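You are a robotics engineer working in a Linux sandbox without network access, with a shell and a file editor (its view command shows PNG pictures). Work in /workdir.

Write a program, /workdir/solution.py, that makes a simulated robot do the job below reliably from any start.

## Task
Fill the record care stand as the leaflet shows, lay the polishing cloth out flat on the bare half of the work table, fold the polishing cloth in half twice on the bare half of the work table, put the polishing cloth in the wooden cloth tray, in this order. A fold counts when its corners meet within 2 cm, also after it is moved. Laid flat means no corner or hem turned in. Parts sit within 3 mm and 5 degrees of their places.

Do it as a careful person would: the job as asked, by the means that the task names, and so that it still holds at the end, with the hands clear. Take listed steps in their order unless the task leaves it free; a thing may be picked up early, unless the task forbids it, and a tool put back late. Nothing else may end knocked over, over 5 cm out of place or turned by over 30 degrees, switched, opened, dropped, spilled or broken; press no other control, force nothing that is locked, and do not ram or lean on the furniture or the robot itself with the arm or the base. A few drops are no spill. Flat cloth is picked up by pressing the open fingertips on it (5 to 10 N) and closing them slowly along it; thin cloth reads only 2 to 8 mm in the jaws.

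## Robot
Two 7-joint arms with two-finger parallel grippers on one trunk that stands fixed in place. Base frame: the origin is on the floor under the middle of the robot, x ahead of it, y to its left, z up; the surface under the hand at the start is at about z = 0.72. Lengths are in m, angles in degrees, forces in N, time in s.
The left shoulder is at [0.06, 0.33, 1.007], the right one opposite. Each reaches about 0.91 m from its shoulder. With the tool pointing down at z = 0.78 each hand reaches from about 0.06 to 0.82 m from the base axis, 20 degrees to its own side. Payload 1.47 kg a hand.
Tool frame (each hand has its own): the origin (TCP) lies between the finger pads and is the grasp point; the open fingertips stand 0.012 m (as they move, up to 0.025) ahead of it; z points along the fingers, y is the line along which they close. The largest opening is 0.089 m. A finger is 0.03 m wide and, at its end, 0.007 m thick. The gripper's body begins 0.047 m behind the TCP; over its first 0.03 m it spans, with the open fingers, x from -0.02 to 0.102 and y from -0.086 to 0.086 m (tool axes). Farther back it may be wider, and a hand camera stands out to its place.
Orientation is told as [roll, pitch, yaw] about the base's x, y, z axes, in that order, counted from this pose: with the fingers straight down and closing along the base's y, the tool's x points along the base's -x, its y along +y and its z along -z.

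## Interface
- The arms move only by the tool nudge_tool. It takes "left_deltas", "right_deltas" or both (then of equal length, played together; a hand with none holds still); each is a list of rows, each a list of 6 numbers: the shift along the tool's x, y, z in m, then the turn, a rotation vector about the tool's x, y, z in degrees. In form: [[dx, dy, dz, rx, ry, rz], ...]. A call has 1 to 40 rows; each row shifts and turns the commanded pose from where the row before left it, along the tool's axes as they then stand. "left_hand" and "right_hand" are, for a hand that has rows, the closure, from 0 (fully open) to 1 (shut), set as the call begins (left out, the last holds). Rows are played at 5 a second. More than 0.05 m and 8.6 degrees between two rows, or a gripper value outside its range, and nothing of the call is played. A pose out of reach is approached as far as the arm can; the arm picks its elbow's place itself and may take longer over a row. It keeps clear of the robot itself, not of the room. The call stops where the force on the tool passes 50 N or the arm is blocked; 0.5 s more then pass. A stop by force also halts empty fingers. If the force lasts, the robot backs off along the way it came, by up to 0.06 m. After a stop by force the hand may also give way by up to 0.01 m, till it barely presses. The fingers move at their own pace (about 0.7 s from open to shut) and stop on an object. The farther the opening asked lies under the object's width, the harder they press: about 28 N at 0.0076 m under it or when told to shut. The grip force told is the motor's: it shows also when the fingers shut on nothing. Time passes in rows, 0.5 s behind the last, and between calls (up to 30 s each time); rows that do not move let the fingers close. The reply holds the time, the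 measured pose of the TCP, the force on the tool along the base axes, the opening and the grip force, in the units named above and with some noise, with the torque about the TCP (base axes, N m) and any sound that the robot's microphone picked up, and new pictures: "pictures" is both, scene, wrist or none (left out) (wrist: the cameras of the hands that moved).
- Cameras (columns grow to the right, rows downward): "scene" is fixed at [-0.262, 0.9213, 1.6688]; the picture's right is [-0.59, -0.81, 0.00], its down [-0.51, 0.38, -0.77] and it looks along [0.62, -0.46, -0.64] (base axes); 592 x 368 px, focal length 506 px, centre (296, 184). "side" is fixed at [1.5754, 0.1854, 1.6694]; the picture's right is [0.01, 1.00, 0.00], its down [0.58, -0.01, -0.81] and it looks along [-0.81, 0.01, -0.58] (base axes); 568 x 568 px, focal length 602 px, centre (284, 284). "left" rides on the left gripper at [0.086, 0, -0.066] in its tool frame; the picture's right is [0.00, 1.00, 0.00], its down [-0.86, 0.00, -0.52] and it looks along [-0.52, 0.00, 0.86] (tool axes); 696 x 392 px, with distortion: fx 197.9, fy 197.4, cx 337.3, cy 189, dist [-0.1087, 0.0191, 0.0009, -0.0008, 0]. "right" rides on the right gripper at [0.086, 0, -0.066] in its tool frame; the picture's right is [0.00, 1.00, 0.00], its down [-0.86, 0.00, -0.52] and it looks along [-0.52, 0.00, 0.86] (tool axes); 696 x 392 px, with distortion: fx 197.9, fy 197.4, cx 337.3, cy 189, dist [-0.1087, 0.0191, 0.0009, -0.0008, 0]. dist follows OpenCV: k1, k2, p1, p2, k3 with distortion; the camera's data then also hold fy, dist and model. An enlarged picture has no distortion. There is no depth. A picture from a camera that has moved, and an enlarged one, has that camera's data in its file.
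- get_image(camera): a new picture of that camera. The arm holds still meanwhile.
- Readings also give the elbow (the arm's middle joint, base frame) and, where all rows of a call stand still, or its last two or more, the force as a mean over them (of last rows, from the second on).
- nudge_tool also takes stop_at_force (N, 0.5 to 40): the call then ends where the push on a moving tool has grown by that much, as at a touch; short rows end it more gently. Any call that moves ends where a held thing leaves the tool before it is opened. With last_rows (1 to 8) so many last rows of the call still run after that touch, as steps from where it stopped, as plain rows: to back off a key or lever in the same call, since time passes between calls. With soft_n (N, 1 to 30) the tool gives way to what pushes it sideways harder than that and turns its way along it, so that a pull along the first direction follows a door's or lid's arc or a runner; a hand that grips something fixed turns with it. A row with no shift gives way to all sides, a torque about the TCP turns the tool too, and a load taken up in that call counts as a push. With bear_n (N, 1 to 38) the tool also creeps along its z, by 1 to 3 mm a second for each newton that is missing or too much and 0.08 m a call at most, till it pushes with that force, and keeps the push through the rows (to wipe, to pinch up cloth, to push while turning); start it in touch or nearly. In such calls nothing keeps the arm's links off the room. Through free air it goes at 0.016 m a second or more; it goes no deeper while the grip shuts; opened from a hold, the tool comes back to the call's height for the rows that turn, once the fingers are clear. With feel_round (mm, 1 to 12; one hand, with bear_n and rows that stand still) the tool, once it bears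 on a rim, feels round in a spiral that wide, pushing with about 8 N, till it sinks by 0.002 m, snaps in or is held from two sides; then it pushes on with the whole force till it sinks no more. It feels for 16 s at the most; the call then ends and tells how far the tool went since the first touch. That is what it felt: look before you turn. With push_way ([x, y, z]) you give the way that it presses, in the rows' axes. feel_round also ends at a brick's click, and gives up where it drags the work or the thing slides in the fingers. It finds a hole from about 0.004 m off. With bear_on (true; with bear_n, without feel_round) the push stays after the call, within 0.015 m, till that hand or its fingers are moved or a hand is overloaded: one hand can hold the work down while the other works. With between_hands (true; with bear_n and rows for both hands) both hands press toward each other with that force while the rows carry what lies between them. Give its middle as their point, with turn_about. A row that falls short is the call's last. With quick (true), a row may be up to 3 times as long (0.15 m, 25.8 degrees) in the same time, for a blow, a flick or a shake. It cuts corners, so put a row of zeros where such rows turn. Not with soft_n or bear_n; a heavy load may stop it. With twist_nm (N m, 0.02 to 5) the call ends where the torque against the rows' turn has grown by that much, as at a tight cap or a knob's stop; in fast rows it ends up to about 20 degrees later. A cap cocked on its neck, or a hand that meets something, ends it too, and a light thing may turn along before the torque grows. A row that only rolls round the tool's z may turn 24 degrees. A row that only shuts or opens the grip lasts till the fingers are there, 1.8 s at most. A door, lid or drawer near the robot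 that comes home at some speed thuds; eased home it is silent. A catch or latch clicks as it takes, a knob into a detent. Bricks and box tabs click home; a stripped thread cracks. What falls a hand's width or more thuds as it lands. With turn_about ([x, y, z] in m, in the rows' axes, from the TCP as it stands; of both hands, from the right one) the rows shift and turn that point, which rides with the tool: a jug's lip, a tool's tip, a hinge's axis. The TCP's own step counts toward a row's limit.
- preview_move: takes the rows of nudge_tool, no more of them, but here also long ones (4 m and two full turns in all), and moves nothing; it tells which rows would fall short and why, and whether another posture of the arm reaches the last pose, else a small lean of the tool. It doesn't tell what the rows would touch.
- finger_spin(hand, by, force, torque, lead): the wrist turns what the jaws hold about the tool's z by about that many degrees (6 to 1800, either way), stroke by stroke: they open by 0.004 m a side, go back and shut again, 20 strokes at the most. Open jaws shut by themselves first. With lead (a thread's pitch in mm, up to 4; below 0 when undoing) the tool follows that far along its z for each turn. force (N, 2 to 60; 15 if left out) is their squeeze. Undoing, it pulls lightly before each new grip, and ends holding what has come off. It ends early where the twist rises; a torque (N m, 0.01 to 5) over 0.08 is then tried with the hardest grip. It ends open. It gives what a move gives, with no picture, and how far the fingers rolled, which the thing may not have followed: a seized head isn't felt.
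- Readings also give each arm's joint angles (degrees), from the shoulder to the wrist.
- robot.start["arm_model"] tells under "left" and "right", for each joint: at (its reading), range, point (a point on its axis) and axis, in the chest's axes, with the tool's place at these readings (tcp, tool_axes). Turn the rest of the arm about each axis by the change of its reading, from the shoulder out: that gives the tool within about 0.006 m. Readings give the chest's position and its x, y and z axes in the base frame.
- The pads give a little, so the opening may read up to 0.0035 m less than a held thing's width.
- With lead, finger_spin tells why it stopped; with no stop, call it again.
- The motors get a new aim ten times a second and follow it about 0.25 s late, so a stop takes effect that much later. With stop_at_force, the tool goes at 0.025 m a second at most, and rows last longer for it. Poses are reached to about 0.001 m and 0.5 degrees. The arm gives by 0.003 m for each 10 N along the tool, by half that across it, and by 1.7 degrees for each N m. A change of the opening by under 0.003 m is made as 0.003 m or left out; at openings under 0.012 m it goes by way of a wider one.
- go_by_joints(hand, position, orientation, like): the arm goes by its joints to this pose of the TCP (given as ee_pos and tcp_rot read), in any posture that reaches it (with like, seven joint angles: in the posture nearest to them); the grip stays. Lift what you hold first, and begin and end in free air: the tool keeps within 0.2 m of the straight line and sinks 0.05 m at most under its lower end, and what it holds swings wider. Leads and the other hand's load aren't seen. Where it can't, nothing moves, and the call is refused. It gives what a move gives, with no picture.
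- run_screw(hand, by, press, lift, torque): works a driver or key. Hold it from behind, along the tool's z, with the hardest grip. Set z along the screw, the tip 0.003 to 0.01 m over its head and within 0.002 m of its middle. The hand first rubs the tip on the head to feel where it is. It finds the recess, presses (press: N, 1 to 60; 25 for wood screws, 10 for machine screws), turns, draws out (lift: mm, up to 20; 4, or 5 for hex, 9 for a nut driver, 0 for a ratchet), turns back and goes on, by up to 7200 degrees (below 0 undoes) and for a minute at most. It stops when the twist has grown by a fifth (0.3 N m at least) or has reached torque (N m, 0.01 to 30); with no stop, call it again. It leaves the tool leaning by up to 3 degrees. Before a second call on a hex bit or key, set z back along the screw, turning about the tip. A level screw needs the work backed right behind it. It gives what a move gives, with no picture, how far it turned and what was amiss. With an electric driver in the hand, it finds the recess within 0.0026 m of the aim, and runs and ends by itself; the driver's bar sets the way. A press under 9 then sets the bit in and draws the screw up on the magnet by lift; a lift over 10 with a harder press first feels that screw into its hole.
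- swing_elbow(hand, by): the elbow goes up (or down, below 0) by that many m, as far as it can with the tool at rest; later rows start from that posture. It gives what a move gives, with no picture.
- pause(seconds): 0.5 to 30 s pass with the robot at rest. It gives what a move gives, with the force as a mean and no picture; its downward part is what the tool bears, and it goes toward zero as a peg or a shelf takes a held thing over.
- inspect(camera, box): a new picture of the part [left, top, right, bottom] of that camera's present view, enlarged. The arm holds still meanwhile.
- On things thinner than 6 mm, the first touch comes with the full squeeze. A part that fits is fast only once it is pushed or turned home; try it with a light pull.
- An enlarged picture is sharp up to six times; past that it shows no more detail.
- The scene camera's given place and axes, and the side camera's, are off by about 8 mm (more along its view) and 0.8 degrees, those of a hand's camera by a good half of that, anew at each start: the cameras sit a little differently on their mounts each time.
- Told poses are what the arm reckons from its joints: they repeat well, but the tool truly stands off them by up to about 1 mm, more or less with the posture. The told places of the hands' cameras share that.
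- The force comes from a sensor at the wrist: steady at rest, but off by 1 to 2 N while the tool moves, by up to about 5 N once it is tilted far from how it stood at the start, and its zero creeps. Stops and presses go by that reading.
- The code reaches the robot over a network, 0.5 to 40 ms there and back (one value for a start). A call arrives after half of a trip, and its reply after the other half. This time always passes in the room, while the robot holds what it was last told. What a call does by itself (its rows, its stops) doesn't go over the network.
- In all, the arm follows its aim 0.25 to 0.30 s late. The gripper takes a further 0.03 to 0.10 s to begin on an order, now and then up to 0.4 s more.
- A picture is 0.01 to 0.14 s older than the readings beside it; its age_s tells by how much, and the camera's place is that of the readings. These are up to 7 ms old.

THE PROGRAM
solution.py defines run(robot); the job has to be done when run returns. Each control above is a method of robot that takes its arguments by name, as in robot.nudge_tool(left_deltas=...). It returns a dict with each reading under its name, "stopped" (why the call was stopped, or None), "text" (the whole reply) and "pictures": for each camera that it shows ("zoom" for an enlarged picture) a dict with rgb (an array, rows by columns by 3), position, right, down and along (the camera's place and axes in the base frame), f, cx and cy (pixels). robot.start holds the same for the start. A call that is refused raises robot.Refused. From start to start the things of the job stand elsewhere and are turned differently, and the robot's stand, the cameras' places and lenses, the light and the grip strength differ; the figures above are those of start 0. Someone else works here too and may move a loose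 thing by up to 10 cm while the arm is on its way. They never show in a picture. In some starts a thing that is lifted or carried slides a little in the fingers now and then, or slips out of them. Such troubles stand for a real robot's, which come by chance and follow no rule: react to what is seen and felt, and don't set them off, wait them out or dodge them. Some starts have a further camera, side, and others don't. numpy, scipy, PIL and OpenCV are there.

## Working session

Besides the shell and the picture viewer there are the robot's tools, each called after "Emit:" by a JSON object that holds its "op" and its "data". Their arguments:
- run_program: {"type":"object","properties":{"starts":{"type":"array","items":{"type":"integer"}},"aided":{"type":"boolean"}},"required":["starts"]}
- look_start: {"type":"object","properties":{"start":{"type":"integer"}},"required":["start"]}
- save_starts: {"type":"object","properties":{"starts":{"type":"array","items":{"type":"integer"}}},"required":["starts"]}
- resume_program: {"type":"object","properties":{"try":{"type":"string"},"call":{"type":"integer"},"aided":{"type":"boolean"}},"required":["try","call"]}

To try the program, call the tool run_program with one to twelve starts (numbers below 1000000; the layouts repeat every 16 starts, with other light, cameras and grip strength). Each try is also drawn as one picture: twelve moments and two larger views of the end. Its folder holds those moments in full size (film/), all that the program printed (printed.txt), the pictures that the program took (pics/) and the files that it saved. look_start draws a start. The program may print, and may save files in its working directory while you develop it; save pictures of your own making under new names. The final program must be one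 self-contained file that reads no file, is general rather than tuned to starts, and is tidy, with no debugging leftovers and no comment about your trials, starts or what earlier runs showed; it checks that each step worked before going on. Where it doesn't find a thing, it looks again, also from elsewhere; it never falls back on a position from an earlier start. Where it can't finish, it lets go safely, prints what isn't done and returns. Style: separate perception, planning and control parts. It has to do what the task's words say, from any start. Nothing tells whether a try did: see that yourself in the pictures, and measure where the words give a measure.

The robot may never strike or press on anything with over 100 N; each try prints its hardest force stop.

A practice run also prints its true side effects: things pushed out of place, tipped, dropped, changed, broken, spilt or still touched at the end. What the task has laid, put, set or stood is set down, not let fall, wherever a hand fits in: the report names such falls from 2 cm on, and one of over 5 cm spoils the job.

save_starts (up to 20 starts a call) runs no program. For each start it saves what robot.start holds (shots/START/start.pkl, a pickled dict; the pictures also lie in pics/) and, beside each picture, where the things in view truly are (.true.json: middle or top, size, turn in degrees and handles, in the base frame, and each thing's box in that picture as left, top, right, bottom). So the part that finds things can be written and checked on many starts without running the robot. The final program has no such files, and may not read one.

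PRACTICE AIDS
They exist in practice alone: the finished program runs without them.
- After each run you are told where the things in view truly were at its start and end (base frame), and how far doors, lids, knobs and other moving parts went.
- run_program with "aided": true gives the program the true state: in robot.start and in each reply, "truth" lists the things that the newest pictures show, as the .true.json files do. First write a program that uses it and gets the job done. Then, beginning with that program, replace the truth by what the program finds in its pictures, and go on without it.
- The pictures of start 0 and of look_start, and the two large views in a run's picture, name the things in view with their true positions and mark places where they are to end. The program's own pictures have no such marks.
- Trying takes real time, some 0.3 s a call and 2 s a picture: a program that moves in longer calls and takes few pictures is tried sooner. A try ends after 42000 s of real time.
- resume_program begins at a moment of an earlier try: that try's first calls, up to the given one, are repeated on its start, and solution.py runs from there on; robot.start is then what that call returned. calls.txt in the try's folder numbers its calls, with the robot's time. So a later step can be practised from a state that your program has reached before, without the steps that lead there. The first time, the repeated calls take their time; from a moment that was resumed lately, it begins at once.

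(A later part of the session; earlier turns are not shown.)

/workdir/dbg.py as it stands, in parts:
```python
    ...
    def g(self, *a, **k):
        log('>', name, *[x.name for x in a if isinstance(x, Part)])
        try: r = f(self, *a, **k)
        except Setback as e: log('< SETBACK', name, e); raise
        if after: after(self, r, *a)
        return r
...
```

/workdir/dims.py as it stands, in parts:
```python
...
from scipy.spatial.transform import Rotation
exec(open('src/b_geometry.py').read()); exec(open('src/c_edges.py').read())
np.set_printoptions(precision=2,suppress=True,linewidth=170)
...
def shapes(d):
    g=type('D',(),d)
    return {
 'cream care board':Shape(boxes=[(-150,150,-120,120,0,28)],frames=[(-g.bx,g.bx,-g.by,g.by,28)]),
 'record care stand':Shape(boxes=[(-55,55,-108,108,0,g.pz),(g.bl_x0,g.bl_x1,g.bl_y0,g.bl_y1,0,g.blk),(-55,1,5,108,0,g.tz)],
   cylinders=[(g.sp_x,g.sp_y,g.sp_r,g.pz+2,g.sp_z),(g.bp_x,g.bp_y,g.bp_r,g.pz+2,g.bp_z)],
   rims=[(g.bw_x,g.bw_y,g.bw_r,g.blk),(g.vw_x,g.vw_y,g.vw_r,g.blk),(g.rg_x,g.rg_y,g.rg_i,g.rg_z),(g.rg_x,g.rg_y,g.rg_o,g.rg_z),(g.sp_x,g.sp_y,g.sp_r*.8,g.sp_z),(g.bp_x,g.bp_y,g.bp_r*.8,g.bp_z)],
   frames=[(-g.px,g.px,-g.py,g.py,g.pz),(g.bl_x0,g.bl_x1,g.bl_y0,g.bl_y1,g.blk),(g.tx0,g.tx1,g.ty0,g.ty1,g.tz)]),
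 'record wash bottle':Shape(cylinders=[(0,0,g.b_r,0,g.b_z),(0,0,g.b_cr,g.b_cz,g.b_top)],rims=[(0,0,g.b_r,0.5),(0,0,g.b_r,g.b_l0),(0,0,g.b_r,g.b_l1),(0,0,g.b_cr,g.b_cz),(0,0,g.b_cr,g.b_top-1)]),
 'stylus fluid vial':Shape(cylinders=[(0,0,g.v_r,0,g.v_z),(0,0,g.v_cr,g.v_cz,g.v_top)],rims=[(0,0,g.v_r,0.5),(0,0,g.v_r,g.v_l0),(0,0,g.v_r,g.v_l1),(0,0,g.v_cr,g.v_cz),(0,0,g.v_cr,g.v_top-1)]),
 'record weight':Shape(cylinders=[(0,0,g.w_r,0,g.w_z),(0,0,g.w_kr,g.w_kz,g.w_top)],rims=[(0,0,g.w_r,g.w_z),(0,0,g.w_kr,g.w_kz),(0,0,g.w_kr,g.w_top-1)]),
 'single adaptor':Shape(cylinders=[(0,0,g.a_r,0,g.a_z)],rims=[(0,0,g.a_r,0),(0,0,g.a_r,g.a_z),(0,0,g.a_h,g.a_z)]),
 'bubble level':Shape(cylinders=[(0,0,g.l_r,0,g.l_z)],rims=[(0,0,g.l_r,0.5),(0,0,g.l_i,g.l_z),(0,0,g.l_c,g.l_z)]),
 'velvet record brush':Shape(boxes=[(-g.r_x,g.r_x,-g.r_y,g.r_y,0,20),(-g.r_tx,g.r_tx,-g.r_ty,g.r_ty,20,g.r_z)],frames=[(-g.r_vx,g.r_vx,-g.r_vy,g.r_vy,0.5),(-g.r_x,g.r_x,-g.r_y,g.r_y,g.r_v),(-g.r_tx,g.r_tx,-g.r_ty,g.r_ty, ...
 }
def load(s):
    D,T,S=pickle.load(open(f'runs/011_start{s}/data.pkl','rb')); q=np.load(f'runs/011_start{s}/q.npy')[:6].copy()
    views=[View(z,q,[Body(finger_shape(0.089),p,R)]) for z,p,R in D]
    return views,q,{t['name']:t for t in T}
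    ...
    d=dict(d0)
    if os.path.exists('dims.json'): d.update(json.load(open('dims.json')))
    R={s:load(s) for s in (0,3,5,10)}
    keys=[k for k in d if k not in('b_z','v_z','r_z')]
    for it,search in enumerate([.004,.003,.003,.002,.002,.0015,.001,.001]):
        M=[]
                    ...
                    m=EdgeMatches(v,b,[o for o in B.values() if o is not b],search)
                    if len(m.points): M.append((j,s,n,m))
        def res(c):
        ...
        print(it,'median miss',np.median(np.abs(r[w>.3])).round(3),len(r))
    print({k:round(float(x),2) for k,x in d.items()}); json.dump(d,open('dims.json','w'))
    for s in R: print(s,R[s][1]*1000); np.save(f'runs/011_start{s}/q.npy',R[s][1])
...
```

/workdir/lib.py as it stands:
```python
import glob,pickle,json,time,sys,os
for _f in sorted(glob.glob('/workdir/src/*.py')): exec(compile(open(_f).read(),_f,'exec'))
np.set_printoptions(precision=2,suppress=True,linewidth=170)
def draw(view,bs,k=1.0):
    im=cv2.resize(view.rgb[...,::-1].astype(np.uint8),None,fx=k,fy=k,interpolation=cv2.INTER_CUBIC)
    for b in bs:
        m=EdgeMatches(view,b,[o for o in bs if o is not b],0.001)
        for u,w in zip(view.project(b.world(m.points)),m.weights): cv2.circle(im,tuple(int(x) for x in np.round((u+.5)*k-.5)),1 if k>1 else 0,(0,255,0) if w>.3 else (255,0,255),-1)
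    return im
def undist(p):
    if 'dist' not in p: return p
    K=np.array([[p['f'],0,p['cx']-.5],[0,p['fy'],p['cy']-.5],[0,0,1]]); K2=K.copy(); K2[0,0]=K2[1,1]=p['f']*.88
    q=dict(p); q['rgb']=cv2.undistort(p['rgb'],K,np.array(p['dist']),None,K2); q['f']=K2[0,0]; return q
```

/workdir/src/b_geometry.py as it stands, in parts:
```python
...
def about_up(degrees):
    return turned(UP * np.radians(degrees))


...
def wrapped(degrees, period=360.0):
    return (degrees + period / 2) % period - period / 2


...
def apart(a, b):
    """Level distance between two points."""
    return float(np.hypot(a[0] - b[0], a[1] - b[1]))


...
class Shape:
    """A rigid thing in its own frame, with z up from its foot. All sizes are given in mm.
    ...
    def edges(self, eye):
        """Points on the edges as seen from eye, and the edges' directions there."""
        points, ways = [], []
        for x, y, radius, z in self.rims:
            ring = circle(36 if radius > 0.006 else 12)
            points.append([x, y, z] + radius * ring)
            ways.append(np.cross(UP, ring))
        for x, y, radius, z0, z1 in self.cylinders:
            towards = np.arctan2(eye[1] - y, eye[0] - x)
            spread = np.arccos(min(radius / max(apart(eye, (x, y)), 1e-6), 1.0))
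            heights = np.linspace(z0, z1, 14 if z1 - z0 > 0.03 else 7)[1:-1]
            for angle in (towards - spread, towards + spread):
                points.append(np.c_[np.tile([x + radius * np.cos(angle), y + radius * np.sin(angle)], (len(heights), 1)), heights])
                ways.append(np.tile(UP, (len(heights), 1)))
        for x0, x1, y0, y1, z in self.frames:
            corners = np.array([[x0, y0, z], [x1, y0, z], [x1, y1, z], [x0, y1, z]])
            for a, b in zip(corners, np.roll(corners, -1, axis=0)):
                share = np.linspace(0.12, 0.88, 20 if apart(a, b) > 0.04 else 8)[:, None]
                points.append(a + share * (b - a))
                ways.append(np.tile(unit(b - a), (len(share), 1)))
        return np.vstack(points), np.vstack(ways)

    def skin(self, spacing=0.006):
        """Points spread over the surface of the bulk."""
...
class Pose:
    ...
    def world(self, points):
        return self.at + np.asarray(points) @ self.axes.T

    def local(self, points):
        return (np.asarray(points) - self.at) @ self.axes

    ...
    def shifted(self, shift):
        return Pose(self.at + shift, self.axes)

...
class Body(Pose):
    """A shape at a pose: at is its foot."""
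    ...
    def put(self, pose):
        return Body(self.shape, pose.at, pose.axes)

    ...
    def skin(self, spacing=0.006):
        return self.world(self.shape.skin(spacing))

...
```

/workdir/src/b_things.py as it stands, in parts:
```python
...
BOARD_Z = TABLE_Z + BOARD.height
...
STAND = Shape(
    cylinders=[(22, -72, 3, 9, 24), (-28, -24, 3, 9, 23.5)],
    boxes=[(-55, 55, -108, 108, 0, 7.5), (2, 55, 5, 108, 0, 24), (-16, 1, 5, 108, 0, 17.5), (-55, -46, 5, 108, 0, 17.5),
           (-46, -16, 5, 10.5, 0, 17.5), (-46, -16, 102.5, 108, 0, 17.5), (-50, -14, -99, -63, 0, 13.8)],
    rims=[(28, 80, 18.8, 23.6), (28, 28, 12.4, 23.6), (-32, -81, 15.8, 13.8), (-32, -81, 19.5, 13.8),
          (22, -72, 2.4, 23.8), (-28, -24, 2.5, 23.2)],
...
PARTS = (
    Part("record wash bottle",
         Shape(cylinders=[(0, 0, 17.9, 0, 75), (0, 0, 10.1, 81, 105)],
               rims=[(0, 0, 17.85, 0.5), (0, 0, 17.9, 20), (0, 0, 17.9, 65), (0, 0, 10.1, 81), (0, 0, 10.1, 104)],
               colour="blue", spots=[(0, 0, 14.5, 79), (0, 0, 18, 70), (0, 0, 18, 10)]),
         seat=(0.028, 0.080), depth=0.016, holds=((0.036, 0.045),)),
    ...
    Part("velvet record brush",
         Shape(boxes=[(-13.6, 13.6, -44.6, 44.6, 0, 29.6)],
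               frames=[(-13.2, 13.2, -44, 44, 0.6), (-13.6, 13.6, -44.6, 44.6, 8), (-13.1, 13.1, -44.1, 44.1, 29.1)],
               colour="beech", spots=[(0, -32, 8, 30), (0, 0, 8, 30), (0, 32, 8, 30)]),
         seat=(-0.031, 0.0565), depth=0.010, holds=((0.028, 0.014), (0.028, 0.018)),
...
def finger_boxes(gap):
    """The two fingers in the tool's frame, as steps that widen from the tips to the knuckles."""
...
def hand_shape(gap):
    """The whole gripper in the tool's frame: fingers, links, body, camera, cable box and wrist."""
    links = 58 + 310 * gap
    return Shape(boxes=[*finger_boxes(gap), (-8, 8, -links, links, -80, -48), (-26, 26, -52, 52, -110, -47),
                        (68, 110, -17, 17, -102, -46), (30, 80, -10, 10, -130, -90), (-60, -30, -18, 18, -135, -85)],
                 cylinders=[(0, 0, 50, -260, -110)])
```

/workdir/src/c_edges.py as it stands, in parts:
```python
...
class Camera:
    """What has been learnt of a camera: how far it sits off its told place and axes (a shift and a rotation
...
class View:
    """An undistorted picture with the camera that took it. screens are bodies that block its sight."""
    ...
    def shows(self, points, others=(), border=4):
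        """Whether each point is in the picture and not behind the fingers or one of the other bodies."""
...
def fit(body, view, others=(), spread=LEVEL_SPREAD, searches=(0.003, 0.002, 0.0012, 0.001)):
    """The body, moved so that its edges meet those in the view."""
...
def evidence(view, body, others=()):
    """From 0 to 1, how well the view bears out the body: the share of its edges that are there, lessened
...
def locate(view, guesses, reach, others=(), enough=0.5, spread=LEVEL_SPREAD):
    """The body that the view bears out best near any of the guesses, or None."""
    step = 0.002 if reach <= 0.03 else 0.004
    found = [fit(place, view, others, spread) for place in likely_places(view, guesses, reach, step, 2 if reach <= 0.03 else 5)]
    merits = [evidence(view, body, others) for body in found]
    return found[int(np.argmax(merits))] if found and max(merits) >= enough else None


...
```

```bash
cd /workdir && for s in 0 3 5 10; do echo "== $s"; grep -E "mount|aim|confirm|SETBACK|feel|done|>" runs/012_start$s/log.txt | cut -c1-260; done; echo; sed -n '/> pick velvet/,$p' runs/012_start3/log.txt | cut -c1-200 | head -40
```

```text
== 0
  8.6 > find_stand
 25.2 mount [ 0.1 -2.4 -5.9  0.5 -1.3 -2.9] stand [0.1 0.5 0. ] 0.06 [array([ 1.1, -0. ,  0.5]), array([1. , 0.3, 0. ]), array([1.4, 0. , 0.3]), array([-0.2,  9.7, -0.2]), array([ 1.3,  0.2, -0.1]), array([0.1, 0.1, 0. ])]
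 25.2 > pick record wash bottle
 32.0 > confirm record wash bottle
 32.0   confirm (array([0.4, 0.4, 0. ]), array([1.5, 0.4, 0.5]))
 41.8 > confirm record wash bottle
 41.8   confirm (array([ 0.5, -0.2,  0. ]), array([1. , 1.3, 0.5]))
 44.9   aim: slide [ 0.6  0.4 -1.5] [-0.7  1.1 -0. ] ev 0.66 0.88 seat shift [ 1.7 -0.1  0. ] ev 1.00
 44.9 > insert record wash bottle
 57.1 > confirm record wash bottle
 57.1   confirm (array([ 1.8, -0.2,  0. ]), array([1.9, 0.3, 0.5]))
 57.1 > pick stylus fluid vial
 61.6 > confirm stylus fluid vial
 61.6   confirm (array([1.5, 0.7, 0. ]), array([1.7, 0.7, 0. ]))
 70.2 > confirm stylus fluid vial
 70.2   confirm (array([ 0.2, -0.5,  0. ]), array([1.9, 0.2, 0. ]))
 74.8   aim: slide [0.5 0.8 0. ] [ 0.5 -0.3 -0. ] ev 0.77 0.90 seat shift [ 1.6 -0.1  0. ] ev 0.92
 74.8 > insert stylus fluid vial
 86.8 > confirm stylus fluid vial
 86.8   confirm (array([2.1, 0.6, 0. ]), array([1.2, 1.1, 0. ]))
 86.8 > pick record weight
 89.7 > confirm record weight
 89.7   confirm (array([0.7, 0.2, 0. ]), array([1.7, 0.4, 0. ]))
 95.1 > confirm record weight
 95.1   confirm (array([ 0.4, -0.1,  0. ]), array([1.1, 0.3, 0. ]))
 98.4   aim: slide [-0.5 -0.3 -0.2] [-1.3  0.4  0. ] ev 0.60 0.50 seat shift [ 1.5 -0.4  0. ] ev 0.82
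 98.4 > insert record weight
110.0 > confirm record weight
110.0   confirm (array([1.3, 0.2, 0. ]), array([1.5, 0.7, 0. ]))
110.0 > pick single adaptor
113.4 > confirm single adaptor
113.4   confirm (array([-0.4,  1. ,  0. ]), array([1. , 1.1, 0.3]))
118.9 > confirm single adaptor
118.9   confirm (array([0.4, 0.2, 0. ]), array([ 0.4,  1.2, -0.7]))
122.0   aim: slide [ 0.6 -1.   0.9] [-0.4 -0.4 -0. ] ev 0.97 0.99 seat shift [0.6 0.5 0. ] ev 0.78
122.0 > insert single adaptor
133.5 > confirm single adaptor
133.5   confirm (array([0.6, 0.8, 0. ]), array([0.8, 1.3, 0.3]))
133.5 > pick velvet record brush
137.5 > confirm velvet record brush
137.5   confirm (array([ 1.5, -7.3,  0. ]), array([ 1.3,  2.5, -0.2]))
140.1 > confirm velvet record brush
140.1   confirm (array([ 0. , -5.3,  0. ]), array([ 1.3, -2.9, -0.2]))
142.6 > confirm velvet record brush
142.6   confirm (array([  0.8, -10. ,   0. ]), array([  2.1, -12.9,  -0.2]))
145.2 > confirm velvet record brush
145.2   confirm (array([ 0.4, -6.3,  0. ]), array([  2.4, -19.2,  -0.2]))
145.2 < SETBACK pick the velvet record brush doesn't stay where it is seen
<run_path>.Setback: the velvet record brush doesn't stay where it is seen
145.2 done real 470
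== 3
  8.8 > find_stand
 45.8 mount [-4.7  3.4 -3.6 -2.6  0.8  4.7] stand [ 0.6 -0.4  0. ] -0.13 [array([ 1.5, -0.1,  0.5]), array([ 0.6, -0. ,  0. ]), array([1. , 0.1, 0.3]), array([  1.4, -12.9,  -0.2]), array([ 1. , -0.1, -0.1]), array([-0.2, -0.5,  0. ])]
 45.8 > pick record wash bottle
 51.9 > confirm record wash bottle
 51.9   confirm (array([-0.5,  0.3,  0. ]), array([0.9, 0.2, 0.5]))
 58.8 > confirm record wash bottle
 58.8   confirm (array([0.6, 0.4, 0. ]), array([1.5, 0.6, 0.5]))
 61.8   aim: slide [-0.5 -0.2 -0.6] [-0.8  1.1 -0. ] ev 0.72 0.76 seat shift [0.2 0.6 0. ] ev 0.95
 61.8 > insert record wash bottle
 71.4 > confirm record wash bottle
 71.4   confirm (array([-0.3, -0. ,  0. ]), array([1.4, 0.5, 0.5]))
 71.4 > pick stylus fluid vial
 74.9 > confirm stylus fluid vial
 74.9   confirm (array([0.8, 0.3, 0. ]), array([ 0.6, -0.1,  0. ]))
 80.0 > confirm stylus fluid vial
 80.0   confirm (array([ 0.7, -0.4,  0. ]), array([ 0.3, -0.5,  0. ]))
 84.1   aim: slide [ 0.1  1.  -0.8] [-0.6  0.6  0. ] ev 0.89 0.90 seat shift [0.1 0.9 0. ] ev 0.98
 84.1 > insert stylus fluid vial
 95.8 > confirm stylus fluid vial
 95.8   confirm (array([0.3, 1.9, 0. ]), array([1. , 0.4, 0. ]))
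 95.8 > pick record weight
 98.6 > confirm record weight
 98.6   confirm (array([0.5, 0.2, 0. ]), array([1.1, 0.2, 0. ]))
102.9 > confirm record weight
102.9   confirm (array([ 0.4, -0.2,  0. ]), array([ 1.5, -0. ,  0. ]))
106.1   aim: slide [-0.5 -1.2  0.3] [-1.  -0.5  0. ] ev 0.58 0.90 seat shift [0.5 0.7 0. ] ev 0.84
106.1 > insert record weight
117.4 > confirm record weight
117.4   confirm (array([0.5, 0.3, 0. ]), array([1. , 0.8, 0. ]))
117.4 > pick single adaptor
120.6 > confirm single adaptor
120.6   confirm (array([-0.1,  0.4,  0. ]), array([0.9, 0.5, 0.3]))
124.7 > confirm single adaptor
124.7   confirm (array([ 0.8, -0.1,  0. ]), array([ 0.7,  0.3, -0.7]))
127.8   aim: slide [ 0.6 -1.3  1.1] [-0.5 -0.1 -0. ] ev 0.89 0.99 seat shift [0.4 0.6 0. ] ev 0.81
127.8 > insert single adaptor
138.9 > confirm single adaptor
138.9   confirm (array([0.3, 1. , 0. ]), array([0.8, 0.7, 0.3]))
138.9 > pick velvet record brush
142.6 > confirm velvet record brush
142.6   confirm (array([ 0.6, -1.6,  0. ]), array([  2. , -14.5,  -0.2]))
150.2 > confirm velvet record brush
150.2   confirm (array([0.9, 0.2, 0. ]), array([  1.9, -14.4,  -0.2]))
153.2   aim: slide [0.4 1.2 1.3] [1.4 0.5 0.8] ev 0.27 0.42 seat shift [0.4 0.5 0. ] ev 0.68
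153.2 > insert velvet record brush
164.1 #97 nudge 4 {'bear_n': 6, 'feel_round': 3} l [719.5 513.1 800. ] [ 0.1 -3.8 90.3] gap 28.2 g28 F[0.  0.6 0.8] STOP stopped in row 4 (left hand): it sank and bears again, or is
167.1 > confirm velvet record brush
167.1   confirm (array([ 1.3, -0.2,  0. ]), array([  2. , -15.1,  -6.2]))
167.1 > pick bubble level
172.2 > confirm bubble level
172.2   confirm (array([-0.1,  0.1,  0. ]), array([ 1. ,  0. , -0.1]))
176.0 > confirm bubble level
176.0   confirm (array([-0. , -0.3,  0. ]), array([ 1. , -0.3, -0.1]))
    goal, in_hand = self.aim(part, in_hand, grasp)
  File "solution.py", line 982, in aim
<run_path>.Setback: the stand isn't where it was
178.4 done real 600
== 5
  9.1 > find_stand
 25.3 mount [ 1.4 -4.9  3.2 -1.5  5.7 10.9] stand [ 0.6 -1.   0. ] -0.36 [array([ 1.4, -0. ,  0.5]), array([0.4, 0.1, 0. ]), array([ 0.7, -0.2,  0. ]), array([0.4, 0.1, 0.3]), array([ 0.6, -0.5, -0.2]), array([ 0.2, -0.3, -0.1])]
 25.3 > pick record wash bottle
 31.6 > confirm record wash bottle
 31.6   confirm (array([-1. , -0.1,  0. ]), array([ 0.4, -0.1,  0.5]))
 41.1 > confirm record wash bottle
 41.1   confirm (array([0.3, 0.2, 0. ]), array([0.7, 0.1, 0.5]))
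 44.2   aim: slide [-0.1  0.2 -0.8] [-0.5  0.8  0. ] ev 0.69 0.95 seat shift [-0.5  1.1  0. ] ev 0.93
 44.2 > insert record wash bottle
 56.3 > confirm record wash bottle
 56.3   confirm (array([-0.4,  1.5,  0. ]), array([0.7, 0.3, 0.5]))
 56.3 > pick stylus fluid vial
 60.4 > confirm stylus fluid vial
 60.4   confirm (array([ 0. , -0.4,  0. ]), array([ 0.5, -0.3,  0. ]))
 66.8 > confirm stylus fluid vial
 66.8   confirm (array([ 0.7, -0.3,  0. ]), array([ 1.2, -0.6,  0. ]))
 70.9   aim: slide [-0.3  0.1  0.7] [ 1.1 -0.5 -0. ] ev 0.87 0.91 seat shift [-0.2  1.1  0. ] ev 0.96
 70.9 > insert stylus fluid vial
 82.8 > confirm stylus fluid vial
 82.8   confirm (array([-0.3,  0.5,  0. ]), array([0.5, 0.4, 0. ]))
 82.8 > pick record weight
 85.8 > confirm record weight
 85.8   confirm (array([-0.2,  0.1,  0. ]), array([ 0.5, -0. ,  0. ]))
 93.5 > confirm record weight
 93.5   confirm (array([0.4, 0.1, 0. ]), array([0.9, 0.1, 0. ]))
 96.8   aim: slide [-2.3 -1.6  0.2] [-2.3  2.5 -0. ] ev 0.62 0.91 seat shift [0.3 0.8 0. ] ev 0.86
 96.8 > insert record weight
108.6 > confirm record weight
108.6   confirm (array([-0. ,  0.7,  0. ]), array([1.1, 0.6, 0. ]))
108.6 > pick single adaptor
112.0 > confirm single adaptor
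112.0   confirm (array([ 0.2, -0.1,  0. ]), array([0.7, 0. , 0.3]))
119.8 > confirm single adaptor
119.8   confirm (array([-0.1,  0.1,  0. ]), array([ 0.5,  0.1, -0.7]))
122.8   aim: slide [ 0.6 -1.8  1.5] [-0.3 -0.4  0. ] ev 0.83 1.00 seat shift [0.2 0.6 0. ] ev 0.72
122.8 > insert single adaptor
134.2 > confirm single adaptor
134.2   confirm (array([1.1, 0.5, 0. ]), array([ 0.6, -0.3,  0.3]))
134.2 > pick velvet record brush
138.2 > confirm velvet record brush
138.2   confirm (array([0. , 0.3, 0. ]), array([ 0.6, -0.2, -0.2]))
143.4 > confirm velvet record brush
143.4   confirm (array([0.6, 0.2, 0. ]), array([ 1.2,  0. , -0.2]))
146.5   aim: slide [-0.5 -2.8  2.3] [-2.4  0.4  1.2] ev 0.64 0.80 seat shift [-0.1  0.6  0. ] ev 0.76
146.5 > insert velvet record brush
155.1 > confirm velvet record brush
155.1   confirm (array([-0.4,  2.7,  0. ]), array([ 0.5,  2.5, -0.2]))
155.1 > pick bubble level
160.5 > confirm bubble level
160.5   confirm (array([ 0.3, -0. ,  0. ]), array([ 0.4, -0.4, -0.1]))
164.4 > confirm bubble level
164.4   confirm (array([ 0.5, -0. ,  0. ]), array([ 0.9, -0.4, -0.1]))
166.9   aim: slide [-1.2 -0.3  0.7] [ 0.2  0.7 -0. ] ev 0.98 0.98 seat shift [0.3 0.6 0. ] ev 0.39
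166.9 > insert bubble level
174.0 > confirm bubble level
174.0   confirm (array([-0.2,  0.3,  0. ]), array([ 0.9, -0.4, -0.1]))
174.0 done real 582
== 10
  8.9 > find_stand
 25.2 mount [ 1.7  1.  -2.7 -3.2  1.8  4.3] stand [-0.  -1.5  0. ] -0.37 [array([1. , 0.1, 0.5]), array([-0.2, -0.7,  0. ]), array([-0.4, -0.2,  0.3]), array([  0.7, -13. ,  -0.2]), array([-0.4, -0.8, -0.1]), array([-1.4, -1. ,  0. ])]
 25.2 > pick record wash bottle
 31.1 > confirm record wash bottle
 31.1   confirm (array([-1.5, -0.8,  0. ]), array([-0.5, -0.7,  0.5]))
 40.7 > confirm record wash bottle
 40.7   confirm None
 43.7   aim: slide [ 0.1  0.1 -2.1] [-0.8  1.4  0. ] ev 0.59 0.80 seat shift [-0.9  1.   0. ] ev 0.89
 43.7 > insert record wash bottle
 55.6 > confirm record wash bottle
 55.6   confirm (array([-1.2,  0.4,  0. ]), array([-0.7, -0.3,  0.5]))
 55.6 > pick stylus fluid vial
 60.3 > confirm stylus fluid vial
 60.3   confirm (array([0.8, 0.2, 0. ]), array([-0.5, -0.8,  0. ]))
 69.0 > confirm stylus fluid vial
 69.0   confirm (array([0.6, 0. , 0. ]), array([ 0. , -0.7,  0. ]))
 73.4   aim: slide [ 0.5  0.1 -0.7] [-0.4  0.4 -0. ] ev 0.74 0.90 seat shift [-0.6  0.7  0. ] ev 0.95
 73.4 > insert stylus fluid vial
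 85.1 > confirm stylus fluid vial
 85.1   confirm (array([-1.2,  0.9,  0. ]), array([-1.1, -0.8,  0. ]))
 85.1 > pick record weight
 87.9 > confirm record weight
 87.9   confirm (array([-0.4, -0.1,  0. ]), array([-0.6, -0.8,  0. ]))
 92.3 > confirm record weight
 92.3   confirm (array([-0.1,  0.5,  0. ]), array([-0.7, -0.3,  0. ]))
 95.5   aim: slide [ 0.1 -1.4  0.1] [-2.3 -1.7 -0. ] ev 0.53 0.82 seat shift [0.2 0.7 0. ] ev 0.95
 95.5 > insert record weight
107.0 > confirm record weight
107.0   confirm (array([0.3, 0.3, 0. ]), array([-0.2, -0.4,  0. ]))
107.0 > pick single adaptor
110.7 > confirm single adaptor
110.7   confirm (array([ 0.4, -0.8,  0. ]), array([ 0. , -1. ,  0.3]))
114.9 > confirm single adaptor
114.9   confirm (array([0.1, 0.3, 0. ]), array([ 0.1, -0.7,  0.3]))
117.9   aim: slide [ 0.3 -1.3  1.3] [-0.4 -0.   0. ] ev 0.98 0.97 seat shift [0.4 0.4 0. ] ev 0.81
117.9 > insert single adaptor
129.2 > confirm single adaptor
129.2   confirm (array([0.8, 0.5, 0. ]), array([-0.4, -0.8,  0.3]))
129.2 > pick velvet record brush
133.0 > confirm velvet record brush
133.0   confirm (array([-0.3,  8.6,  0. ]), array([ 0.4, -4.4, -0.2]))
135.5 > confirm velvet record brush
135.5   confirm (array([-0.4,  2.2,  0. ]), array([-0. , -2.2, -0.2]))
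140.7 > confirm velvet record brush
140.7   confirm (array([0.9, 1. , 0. ]), array([-0.2, -1.1, -0.2]))
143.7   aim: slide [-0.7 -3.4  2.8] [-3.1 -0.1 -0.4] ev 0.39 0.74 seat shift [-0.6  0.2  0. ] ev 0.69
143.7 > insert velvet record brush
154.5 > confirm velvet record brush
154.5   confirm (array([-0.8, -0.8,  0. ]), array([-0.5, -1.6, -0.2]))
154.5 > pick bubble level
159.7 > confirm bubble level
159.7   confirm (array([-0.3,  0. ,  0. ]), array([-0.8, -0.7, -0.1]))
164.7 > confirm bubble level
164.7   confirm (array([ 0.4, -0.5,  0. ]), array([-0.4, -0.3, -0.1]))
167.1   aim: slide [ 0.1 -0.1 -0.2] [ 0.1 -0.2 -0. ] ev 0.96 0.97 seat shift [0.2 0.7 0. ] ev 0.40
167.1 > insert bubble level
177.6 > confirm bubble level
177.6   confirm (array([0.1, 0.6, 0. ]), array([-0.5, -0.7, -0.1]))
177.6 done real 577

138.9 > pick velvet record brush
142.6 #82 nudge 10 {'left_hand': 0.53} l [549.8 511.3 823.2] [ 0.1  0.  94.2] gap 41.3 g0 F[-0.1  0.3  0. ] 
142.6 > confirm velvet record brush
142.6 #83 look left
142.6   confirm (array([ 0.6, -1.6,  0. ]), array([  2. , -14.5,  -0.2]))
145.1 #84 nudge 8 {'stop_at_force': 5} l [551.1 509.9 790.2] [ 0.1  0.  94.6] gap 41.3 g0 F[ 0.3 -0.1  0.2] 
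146.2 #85 nudge 3  l [551.2 508.9 791.3] [ 0.1  0.  94.6] gap 41.3 g0 F[0.1 0.  0. ] 
147.3 #86 nudge 3  l [550.1 509.8 790.4] [-0.4 -0.1 94.6] gap 41.3 g0 F[ 0.2 -0.1  0.1] 
148.4 #87 nudge 3  l [550.9 510.  790.3] [ 0.1  0.  94.6] gap 41.3 g0 F[0.1 0.1 0.2] 
150.2 #88 nudge 4 {'left_hand': 0.82} l [551.2 509.9 791.5] [ 0.1  0.  94.6] gap 28.2 g28 F[0.2 0.1 0.5] 
150.2 > confirm velvet record brush
150.2 #89 look left
150.2   confirm (array([0.9, 0.2, 0. ]), array([  1.9, -14.4,  -0.2]))
153.2 #90 nudge 12  l [719.  513.4 821.6] [ 0.2  0.  89.9] gap 28.2 g28 F[-0.2  0.  -0.2] 
153.2 #91 look left
153.2   aim: slide [0.4 1.2 1.3] [1.4 0.5 0.8] ev 0.27 0.42 seat shift [0.4 0.5 0. ] ev 0.68
153.2 > insert velvet record brush
154.9 #92 nudge 6  l [719.5 515.  813.8] [ 0.2  0.1 90.4] gap 28.2 g28 F[-0.1 -0.1 -0.5] 
156.1 #93 nudge 3  l [720.5 515.  812.3] [ 0.2  0.  90.4] gap 28.2 g28 F[ 0.2  0.1 -0.2] 
157.2 #94 nudge 3  l [719.5 514.9 812.2] [-0.3  0.  90.4] gap 28.2 g28 F[ 0.1  0.3 -0.3] 
158.3 #95 nudge 3  l [719.6 514.9 812.9] [ 0.2  0.1 89.9] gap 28.2 g28 F[ 0.2  0.  -0.1] 
159.8 #96 nudge 9 {'stop_at_force': 3} l [719.9 515.  809.5] [ 0.2  0.1 89.9] gap 28.2 g28 F[ 0.4  0.  -0.3] STOP stopped in row 5 (left hand): the force on the tool changed 
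164.1 #97 nudge 4 {'bear_n': 6, 'feel_round': 3} l [719.5 513.1 800. ] [ 0.1 -3.8 90.3] gap 28.2 g28 F[0.  0.6 0.8] STOP stopped in row 4 (left hand): it sank and bears again, or is
164.1     time: 164.1 left_ee_pos: [0.7195, 0.5131, 0.8] left_tcp_rot: [0.1, -3.8, 90.3] left_wrist_force: [0.0, 0.6, 0.8] left_mean force: [0.16, -0.54, 4.09] left_wrist_torque: [-0.06, 0.01, 0.01] l
165.4 #98 nudge 3 {'left_hand': 0.62} l [719.5 513.  800. ] [ 0.1 -3.8 90.2] gap 33.9 g0 F[ 0.1  0.3 -0.2] 
167.1 #99 nudge 6  l [719.9 513.5 831.6] [ 0.1 -3.8 90.2] gap 33.9 g0 F[ 0.3 -0.1 -0.1] 
167.1 > confirm velvet record brush
167.1 #100 look left
167.1   confirm (array([ 1.3, -0.2,  0. ]), array([  2. , -15.1,  -6.2]))
167.1 > pick bubble level
172.2 #101 nudge 16 {'left_hand': 0.51} l [619.4 393.8 810.7] [-0.3 -4.1 23.6] gap 44.2 g0 F[0.3 0.2 0.2] 
172.2 > confirm bubble level
172.2 #102 look left
172.2   confirm (array([-0.1,  0.1,  0. ]), array([ 1. ,  0. , -0.1]))
174.5 #103 nudge 7 {'stop_at_force': 5} l [619.6 394.4 782.1] [ 0.2 -3.8 24. ] gap 44.2 g0 F[0.2 0.  0.2] 
176.0 #104 nudge 4 {'left_hand': 0.8} l [619.6 394.4 782.2] [ 0.2 -3.8 24. ] gap 29.4 g28 F[0.2 0.1 0.4] 
176.0 > confirm bubble level
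176.0 #105 look left
176.0   confirm (array([-0. , -0.3,  0. ]), array([ 1. , -0.3, -0.1]))
178.4 #106 nudge 9  l [716.9 398.4 810.2] [ 0.1 -3.9 24. ] gap 29.4 g28 F[ 0.2  0.1 -0.1] 
```

```bash
cd /workdir && cat >> lib.py <<'EOF'
def loadview(f):
    z,name,mount,gains,hands,T=pickle.load(open(f,'rb')); c=Camera(); c.mount=mount; c.gains=gains
    scr=[Body(Shape(boxes=finger_boxes(g)) if s==name else hand_shape(g),a,R) for s,(a,R,g) in hands.items()]
    v=View(z,c,scr); v.hands=hands; return v,T
def truebody(shape,t): return Body(shape,[*t['centre'][:2],t['foot_top_z'][0]],about_up(t['yaw']+90))
def sheet(ims,cols,out='v/a.png'):
    h=max(i.shape[0] for i in ims);w=max(i.shape[1] for i in ims); M=np.zeros((h*((len(ims)+cols-1)//cols),w*cols,3),np.uint8)
    for k,i in enumerate(ims): M[k//cols*h:k//cols*h+i.shape[0],k%cols*w:k%cols*w+i.shape[1]]=i
    cv2.imwrite(out,M)
EOF
cat > t.py <<'EOF'
from lib import *
ims=[]
for f in ['012_start3/v083','012_start3/v089','012_start3/v091','012_start3/v100','012_start3/v107','012_start3/v006']:
    v,T=loadview(f'runs/{f}.pkl'); b=truebody(PARTS[4].shape,T[PARTS[4].name]); s=truebody(STAND,T['record care stand'])
    ims.append(draw(v,[b,s],1.25))
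sheet(ims,2)
EOF
ls runs/012_start3/*.pkl | head -9 | tr '\n' ' '; python t.py
```

```text
runs/012_start3/v004.pkl runs/012_start3/v006.pkl runs/012_start3/v008.pkl runs/012_start3/v010.pkl runs/012_start3/v012.pkl runs/012_start3/v014.pkl runs/012_start3/v016.pkl runs/012_start3/v018.pkl runs/012_start3/v020.pkl Traceback (most recent call last):
  File "/workdir/t.py", line 4, in <module>
    v,T=loadview(f'runs/{f}.pkl'); b=truebody(PARTS[4].shape,T[PARTS[4].name]); s=truebody(STAND,T['record care stand'])
                                                                                                 ~^^^^^^^^^^^^^^^^^^^^^
KeyError: 'record care stand'
```

```bash
cd /workdir && sed -i "s/s=truebody(STAND,T\['record care stand'\])/s=Body(STAND,[T['cream care board']['centre'][0]+.085,T['cream care board']['centre'][1],BOARD_Z])/" t.py && python t.py
```

```text
(no output)
```

View /workdir/v/a.png

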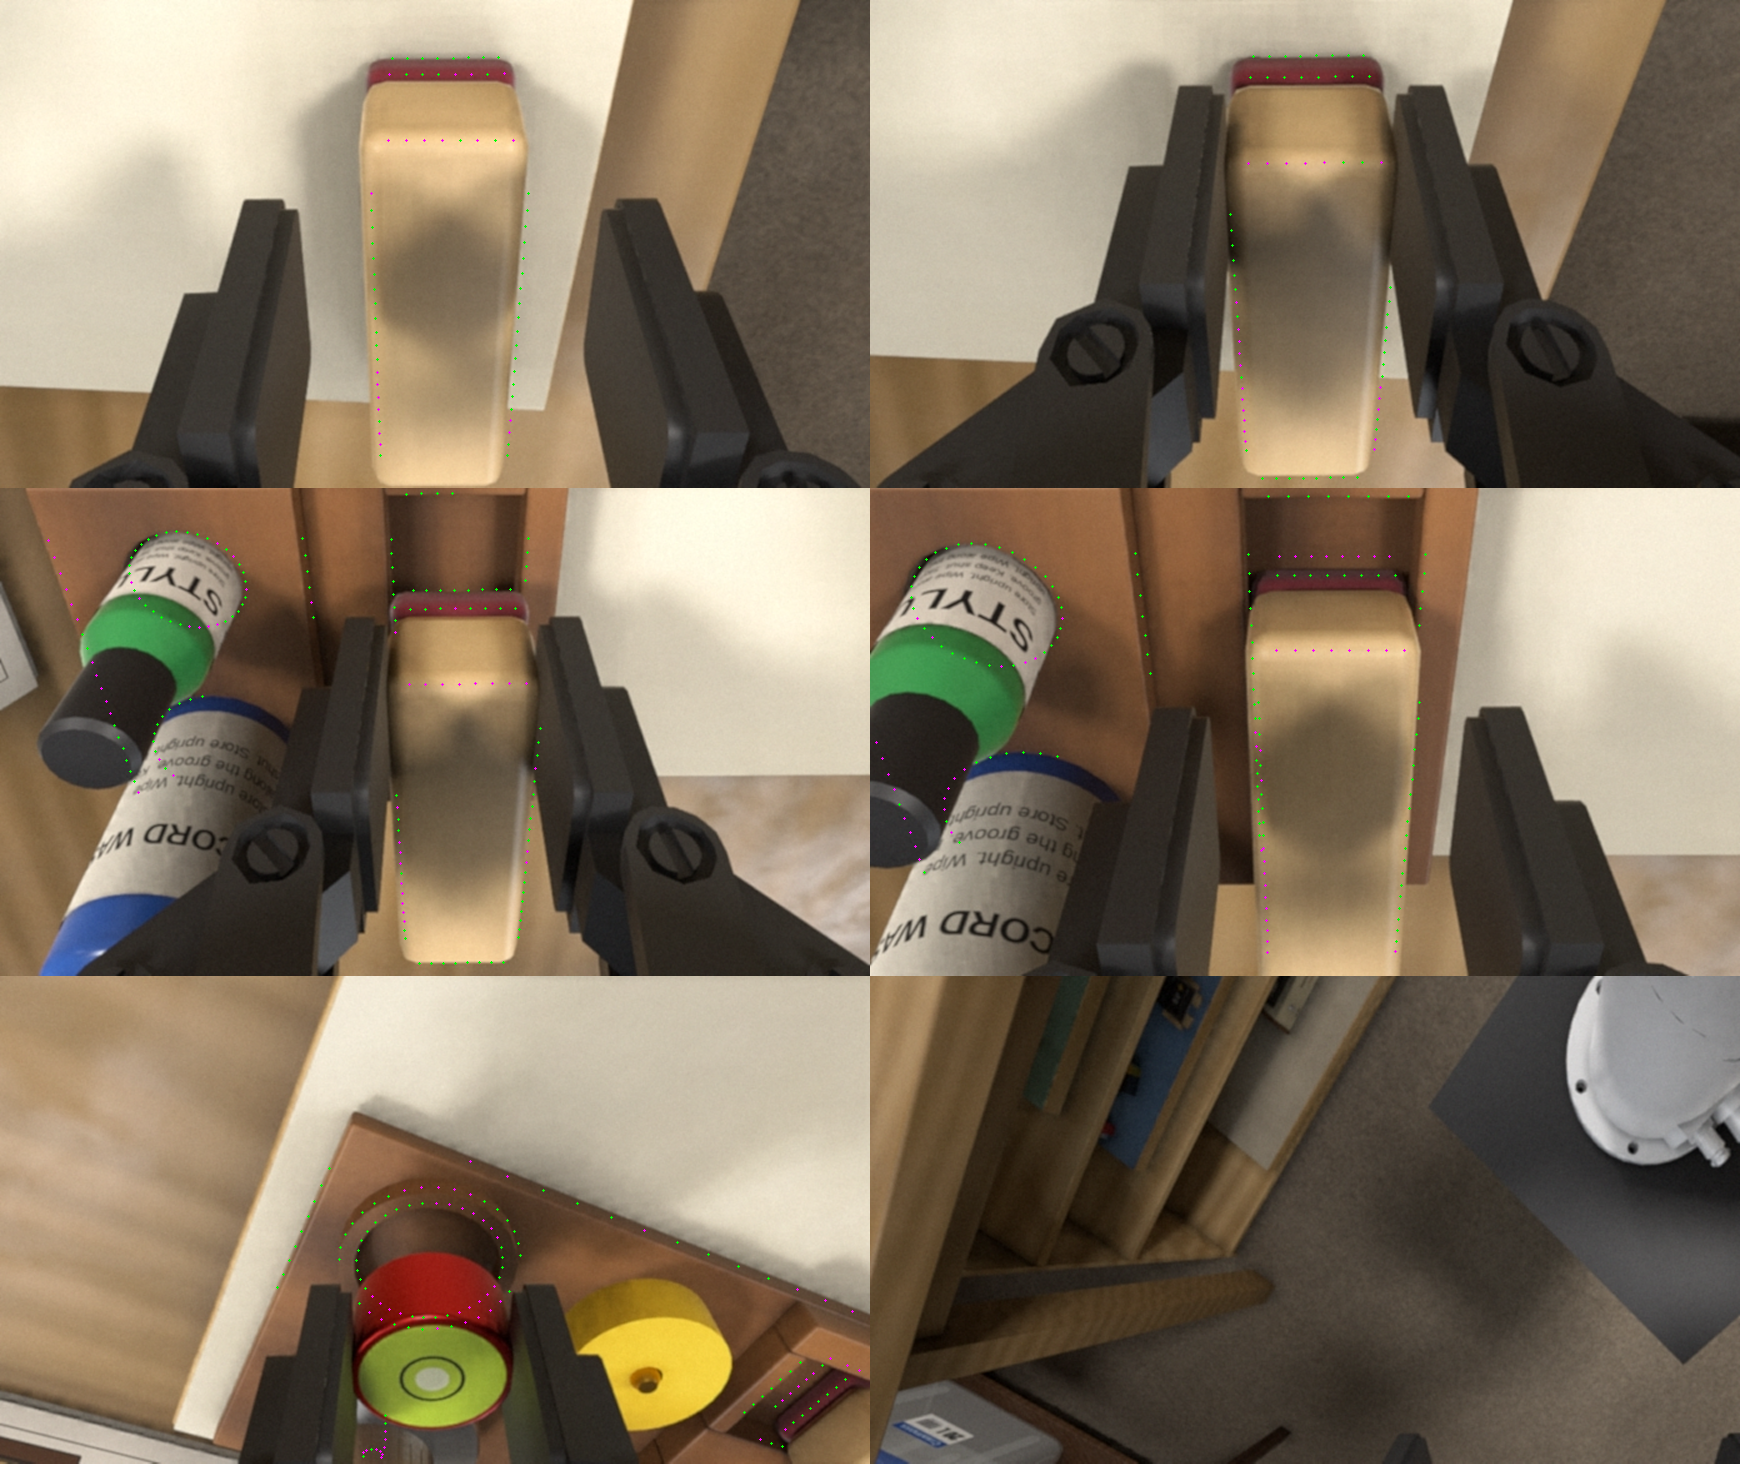

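```bash
cd /workdir && python - <<'EOF'
import json
d=json.load(open('dims.json')); d.update(r_v=12,r_x=14,r_y=45,r_ty=44,b_l1=65); json.dump(d,open('dims.json','w'))
s=open('dims.py').read()
s=s.replace("exec(open('src/b_geometry.py').read()); exec(open('src/c_edges.py').read())","from lib import *")
s=s.replace("views=[View(z,q,[Body(finger_shape(0.089),p,R)]) for z,p,R in D]","cam=Camera(); cam.mount=q; views=[View(z,cam,[Body(Shape(boxes=finger_boxes(0.089)),p,R)]) for z,p,R in D]")
s=s.replace("M.append((j,s,n,m))","e=b.shape.edges(b.local(v.eye))[0]; m.index=np.flatnonzero(v.shows(b.world(e),B.values())); M.append((j,s,n,m))")
s=s.replace("[.004,.003,.003,.002,.002,.0015,.001,.001]","[.001,.001,.0015,.001,.001,.001]").replace("g.l_c,g.l_z","g.l_c,g.l_z").replace("if k not in('b_z','v_z','r_z')","if k[:2] in ('r_','b_') and k not in('b_z','v_z','r_z')")
s=s.replace("print({k:round(float(x),2) for k,x in d.items()})","print({k:round(float(d[k]),2) for k in keys})")
open('dims.py','w').write(s)
EOF
python dims.py | tail -6
```

```text
5 median miss 0.299 32301
{'b_r': 17.79, 'b_cr': 10.13, 'b_cz': 80.99, 'b_top': 104.94, 'b_l0': 19.99, 'b_l1': 65.72, 'r_x': 13.31, 'r_y': 44.24, 'r_v': 9.25, 'r_tx': 13.04, 'r_ty': 44.93, 'r_vx': 13.23, 'r_vy': 43.91}
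0 [ 1.08 -3.24 -6.99 -0.24 -2.35  0.16]
3 [-3.82  4.   -4.86 -3.16 -1.25  1.19]
5 [ 1.89 -4.74  3.48 -1.49  5.5   5.56]
10 [ 1.61  1.99 -2.54 -2.69  3.07 -1.91]
```

```bash
cd /workdir && python - <<'EOF'
s=open('src/b_things.py').read()
s=s.replace("frames=[(-13.2, 13.2, -44, 44, 0.6), (-13.6, 13.6, -44.6, 44.6, 8), (-13.1, 13.1, -44.1, 44.1, 29.1)]","frames=[(-13.2, 13.2, -44, 44, 0.6), (-13.3, 13.3, -44.1, 44.1, 9.8), (-13.1, 13.1, -44.2, 44.2, 29.1)]")
s=s.replace("boxes=[(-13.6, 13.6, -44.6, 44.6, 0, 29.6)]","boxes=[(-13.6, 13.6, -44.4, 44.4, 0, 29.5)]")
s=s.replace("(0, 0, 17.9, 65)","(0, 0, 17.9, 65.7)").replace("spots=[(0, -32, 8, 30), (0, 0, 8, 30), (0, 32, 8, 30)]","spots=[(0, -34, 7, 30), (0, 0, 8, 30), (0, 34, 7, 30)]")
open('src/b_things.py','w').write(s)
s=open('src/b_geometry.py').read()
s=s.replace("share = np.linspace(0.12, 0.88, 20 if apart(a, b) > 0.04 else 8)[:, None]","share = np.linspace(0.12, 0.88, 32 if apart(a, b) > 0.1 else 16)[:, None]")
open('src/b_geometry.py','w').write(s)
EOF
cat > t.py <<'EOF'
from lib import *
p=PARTS[4]
for s in (0,3,5,10):
  for f in sorted(glob.glob(f'runs/012_start{s}/v*.pkl')):
    v,T=loadview(f)
    if p.name not in T or not v.camera.mount.any() and 0: continue
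    b=truebody(p.shape,T[p.name]); st=Body(STAND,[T['cream care board']['centre'][0]+.085,T['cream care board']['centre'][1],BOARD_Z])
    if not v.camera.mount.any(): v.camera.mount=loadview(sorted(glob.glob(f'runs/012_start{s}/v*.pkl'))[-1])[0].camera.mount
    if abs(b.at[2]-BOARD_Z)>.001 or v.shows(b.skin(.02)).mean()<.6 or v.focal<200: continue
    r=locate(v,[Body(p.shape,b.at+[.003,-.005,0],about_up(a)) for a in range(-90,90,9)],0.1,[st],0.1)
    r2=locate(v,[b.put(b.shifted([0.001,-.003,0]))],0.016,[st],0.1)
    print(f[5:],round(v.focal),*[(None if x is None else ((x.at-b.at)[:2]*1000,round(wrapped(x.yaw-b.yaw,180),1),round(evidence(v,x,[st]),2))) for x in (r,r2)],'true ev %.2f'%evidence(v,fit(b,v,[st]),[st]))
EOF
python t.py | sed 's/array//g; s/np.float64//g'
```

```text
012_start0/v006.pkl 316 (([ 1.64, -0.45]), -3.1, 0.64) (([ 0.61, -0.44]), 0.2, 0.85) true ev 0.85
012_start0/v008.pkl 328 (([ 2.67, -0.88]), -1.8, 0.54) (([1.6 , 1.09]), 1.0, 0.76) true ev 0.77
012_start0/v010.pkl 302 (([ 0.05, -0.77]), 0.2, 0.94) (([ 0.06, -0.78]), 0.2, 0.93) true ev 0.93
012_start0/v012.pkl 317 (([ 0.79, -0.77]), 0.4, 0.94) (([ 0.73, -0.75]), 0.1, 0.95) true ev 0.95
012_start0/v082.pkl 727 (([  3.18, -23.48]), 0.5, 0.65) (([1.36, 0.44]), 0.4, 0.79) true ev 0.75
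012_start0/v084.pkl 735 (([  2.45, -16.23]), 0.3, 0.63) (([1.33, 0.79]), 0.1, 0.61) true ev 0.61
012_start0/v086.pkl 734 (([1.37, 0.83]), -0.2, 0.76) (([1.35, 0.84]), -0.1, 0.76) true ev 0.76
012_start0/v088.pkl 727 (([1.26, 1.02]), -0.2, 0.72) (([1.26, 1.02]), -0.2, 0.72) true ev 0.72
012_start3/v016.pkl 320 (([-26.01,  72.83]), 85.6, 0.28) (([-0.49, 13.59]), -0.1, 0.16) true ev 0.00
012_start3/v018.pkl 295 (([-0.53, 11.52]), -0.1, 0.69) (([-0.64, 11.5 ]), -0.5, 0.71) true ev 0.54
012_start3/v020.pkl 297 (([ 0.75, -1.04]), -0.1, 0.82) (([ 0.75, -1.06]), -0.0, 0.82) true ev 0.79
012_start3/v022.pkl 355 (([ 0.9 , -0.49]), 0.7, 0.76) (([ 1.14, -0.48]), -0.3, 0.78) true ev 0.78
012_start3/v083.pkl 696 (([1.14, 0.11]), -0.8, 0.67) (([0.81, 0.09]), -0.2, 0.67) true ev 0.67
012_start3/v089.pkl 602 (([ 0.8 , -0.04]), -0.6, 0.7) (([ 0.78, -0.04]), -0.5, 0.7) true ev 0.70
012_start5/v006.pkl 320 (([ 1.89, -0.34]), -3.6, 0.68) (([ 0.6 , -0.38]), -0.2, 0.88) true ev 0.88
012_start5/v008.pkl 324 (([-0.2 , -0.02]), -0.5, 0.9) (([-0.22,  0.  ]), -0.2, 0.92) true ev 0.91
012_start5/v010.pkl 299 (([-0.76, -0.87]), -3.4, 0.7) (([ 0.43, -0.99]), -0.2, 0.93) true ev 0.94
012_start5/v012.pkl 355 (([ 1.09, -0.3 ]), -0.4, 0.91) (([ 1.08, -0.32]), -0.3, 0.92) true ev 0.92
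012_start5/v084.pkl 695 (([ 0.42, -0.29]), 0.3, 0.64) (([ 0.79, -0.27]), -0.2, 0.63) true ev 0.70
012_start5/v088.pkl 597 (([ 1.62, -0.15]), -1.6, 0.64) (([ 1.17, -0.18]), -0.9, 0.7) true ev 0.70
012_start10/v006.pkl 345 (([-0.12, -0.83]), -0.5, 0.73) (([-0.13, -0.83]), -0.5, 0.74) true ev 0.75
012_start10/v008.pkl 283 (([-1.19, 10.28]), -3.0, 0.62) (([-1.98, 10.34]), -1.2, 0.69) true ev 0.46
012_start10/v010.pkl 291 (([ 0.16, -1.38]), -0.0, 0.8) (([ 0.16, -1.38]), -0.0, 0.8) true ev 0.80
012_start10/v080.pkl 696 (([ 0.19, -1.22]), -1.0, 0.69) (([ 0.18, -1.22]), -1.1, 0.69) true ev 0.69
012_start10/v082.pkl 702 (([-0.01, -1.38]), -1.1, 0.71) (([ 0.4 , -1.36]), -0.6, 0.71) true ev 0.69
012_start10/v086.pkl 602 (([-0.18, -1.38]), -0.8, 0.79) (([-0.14, -1.38]), -0.7, 0.79) true ev 0.78
```

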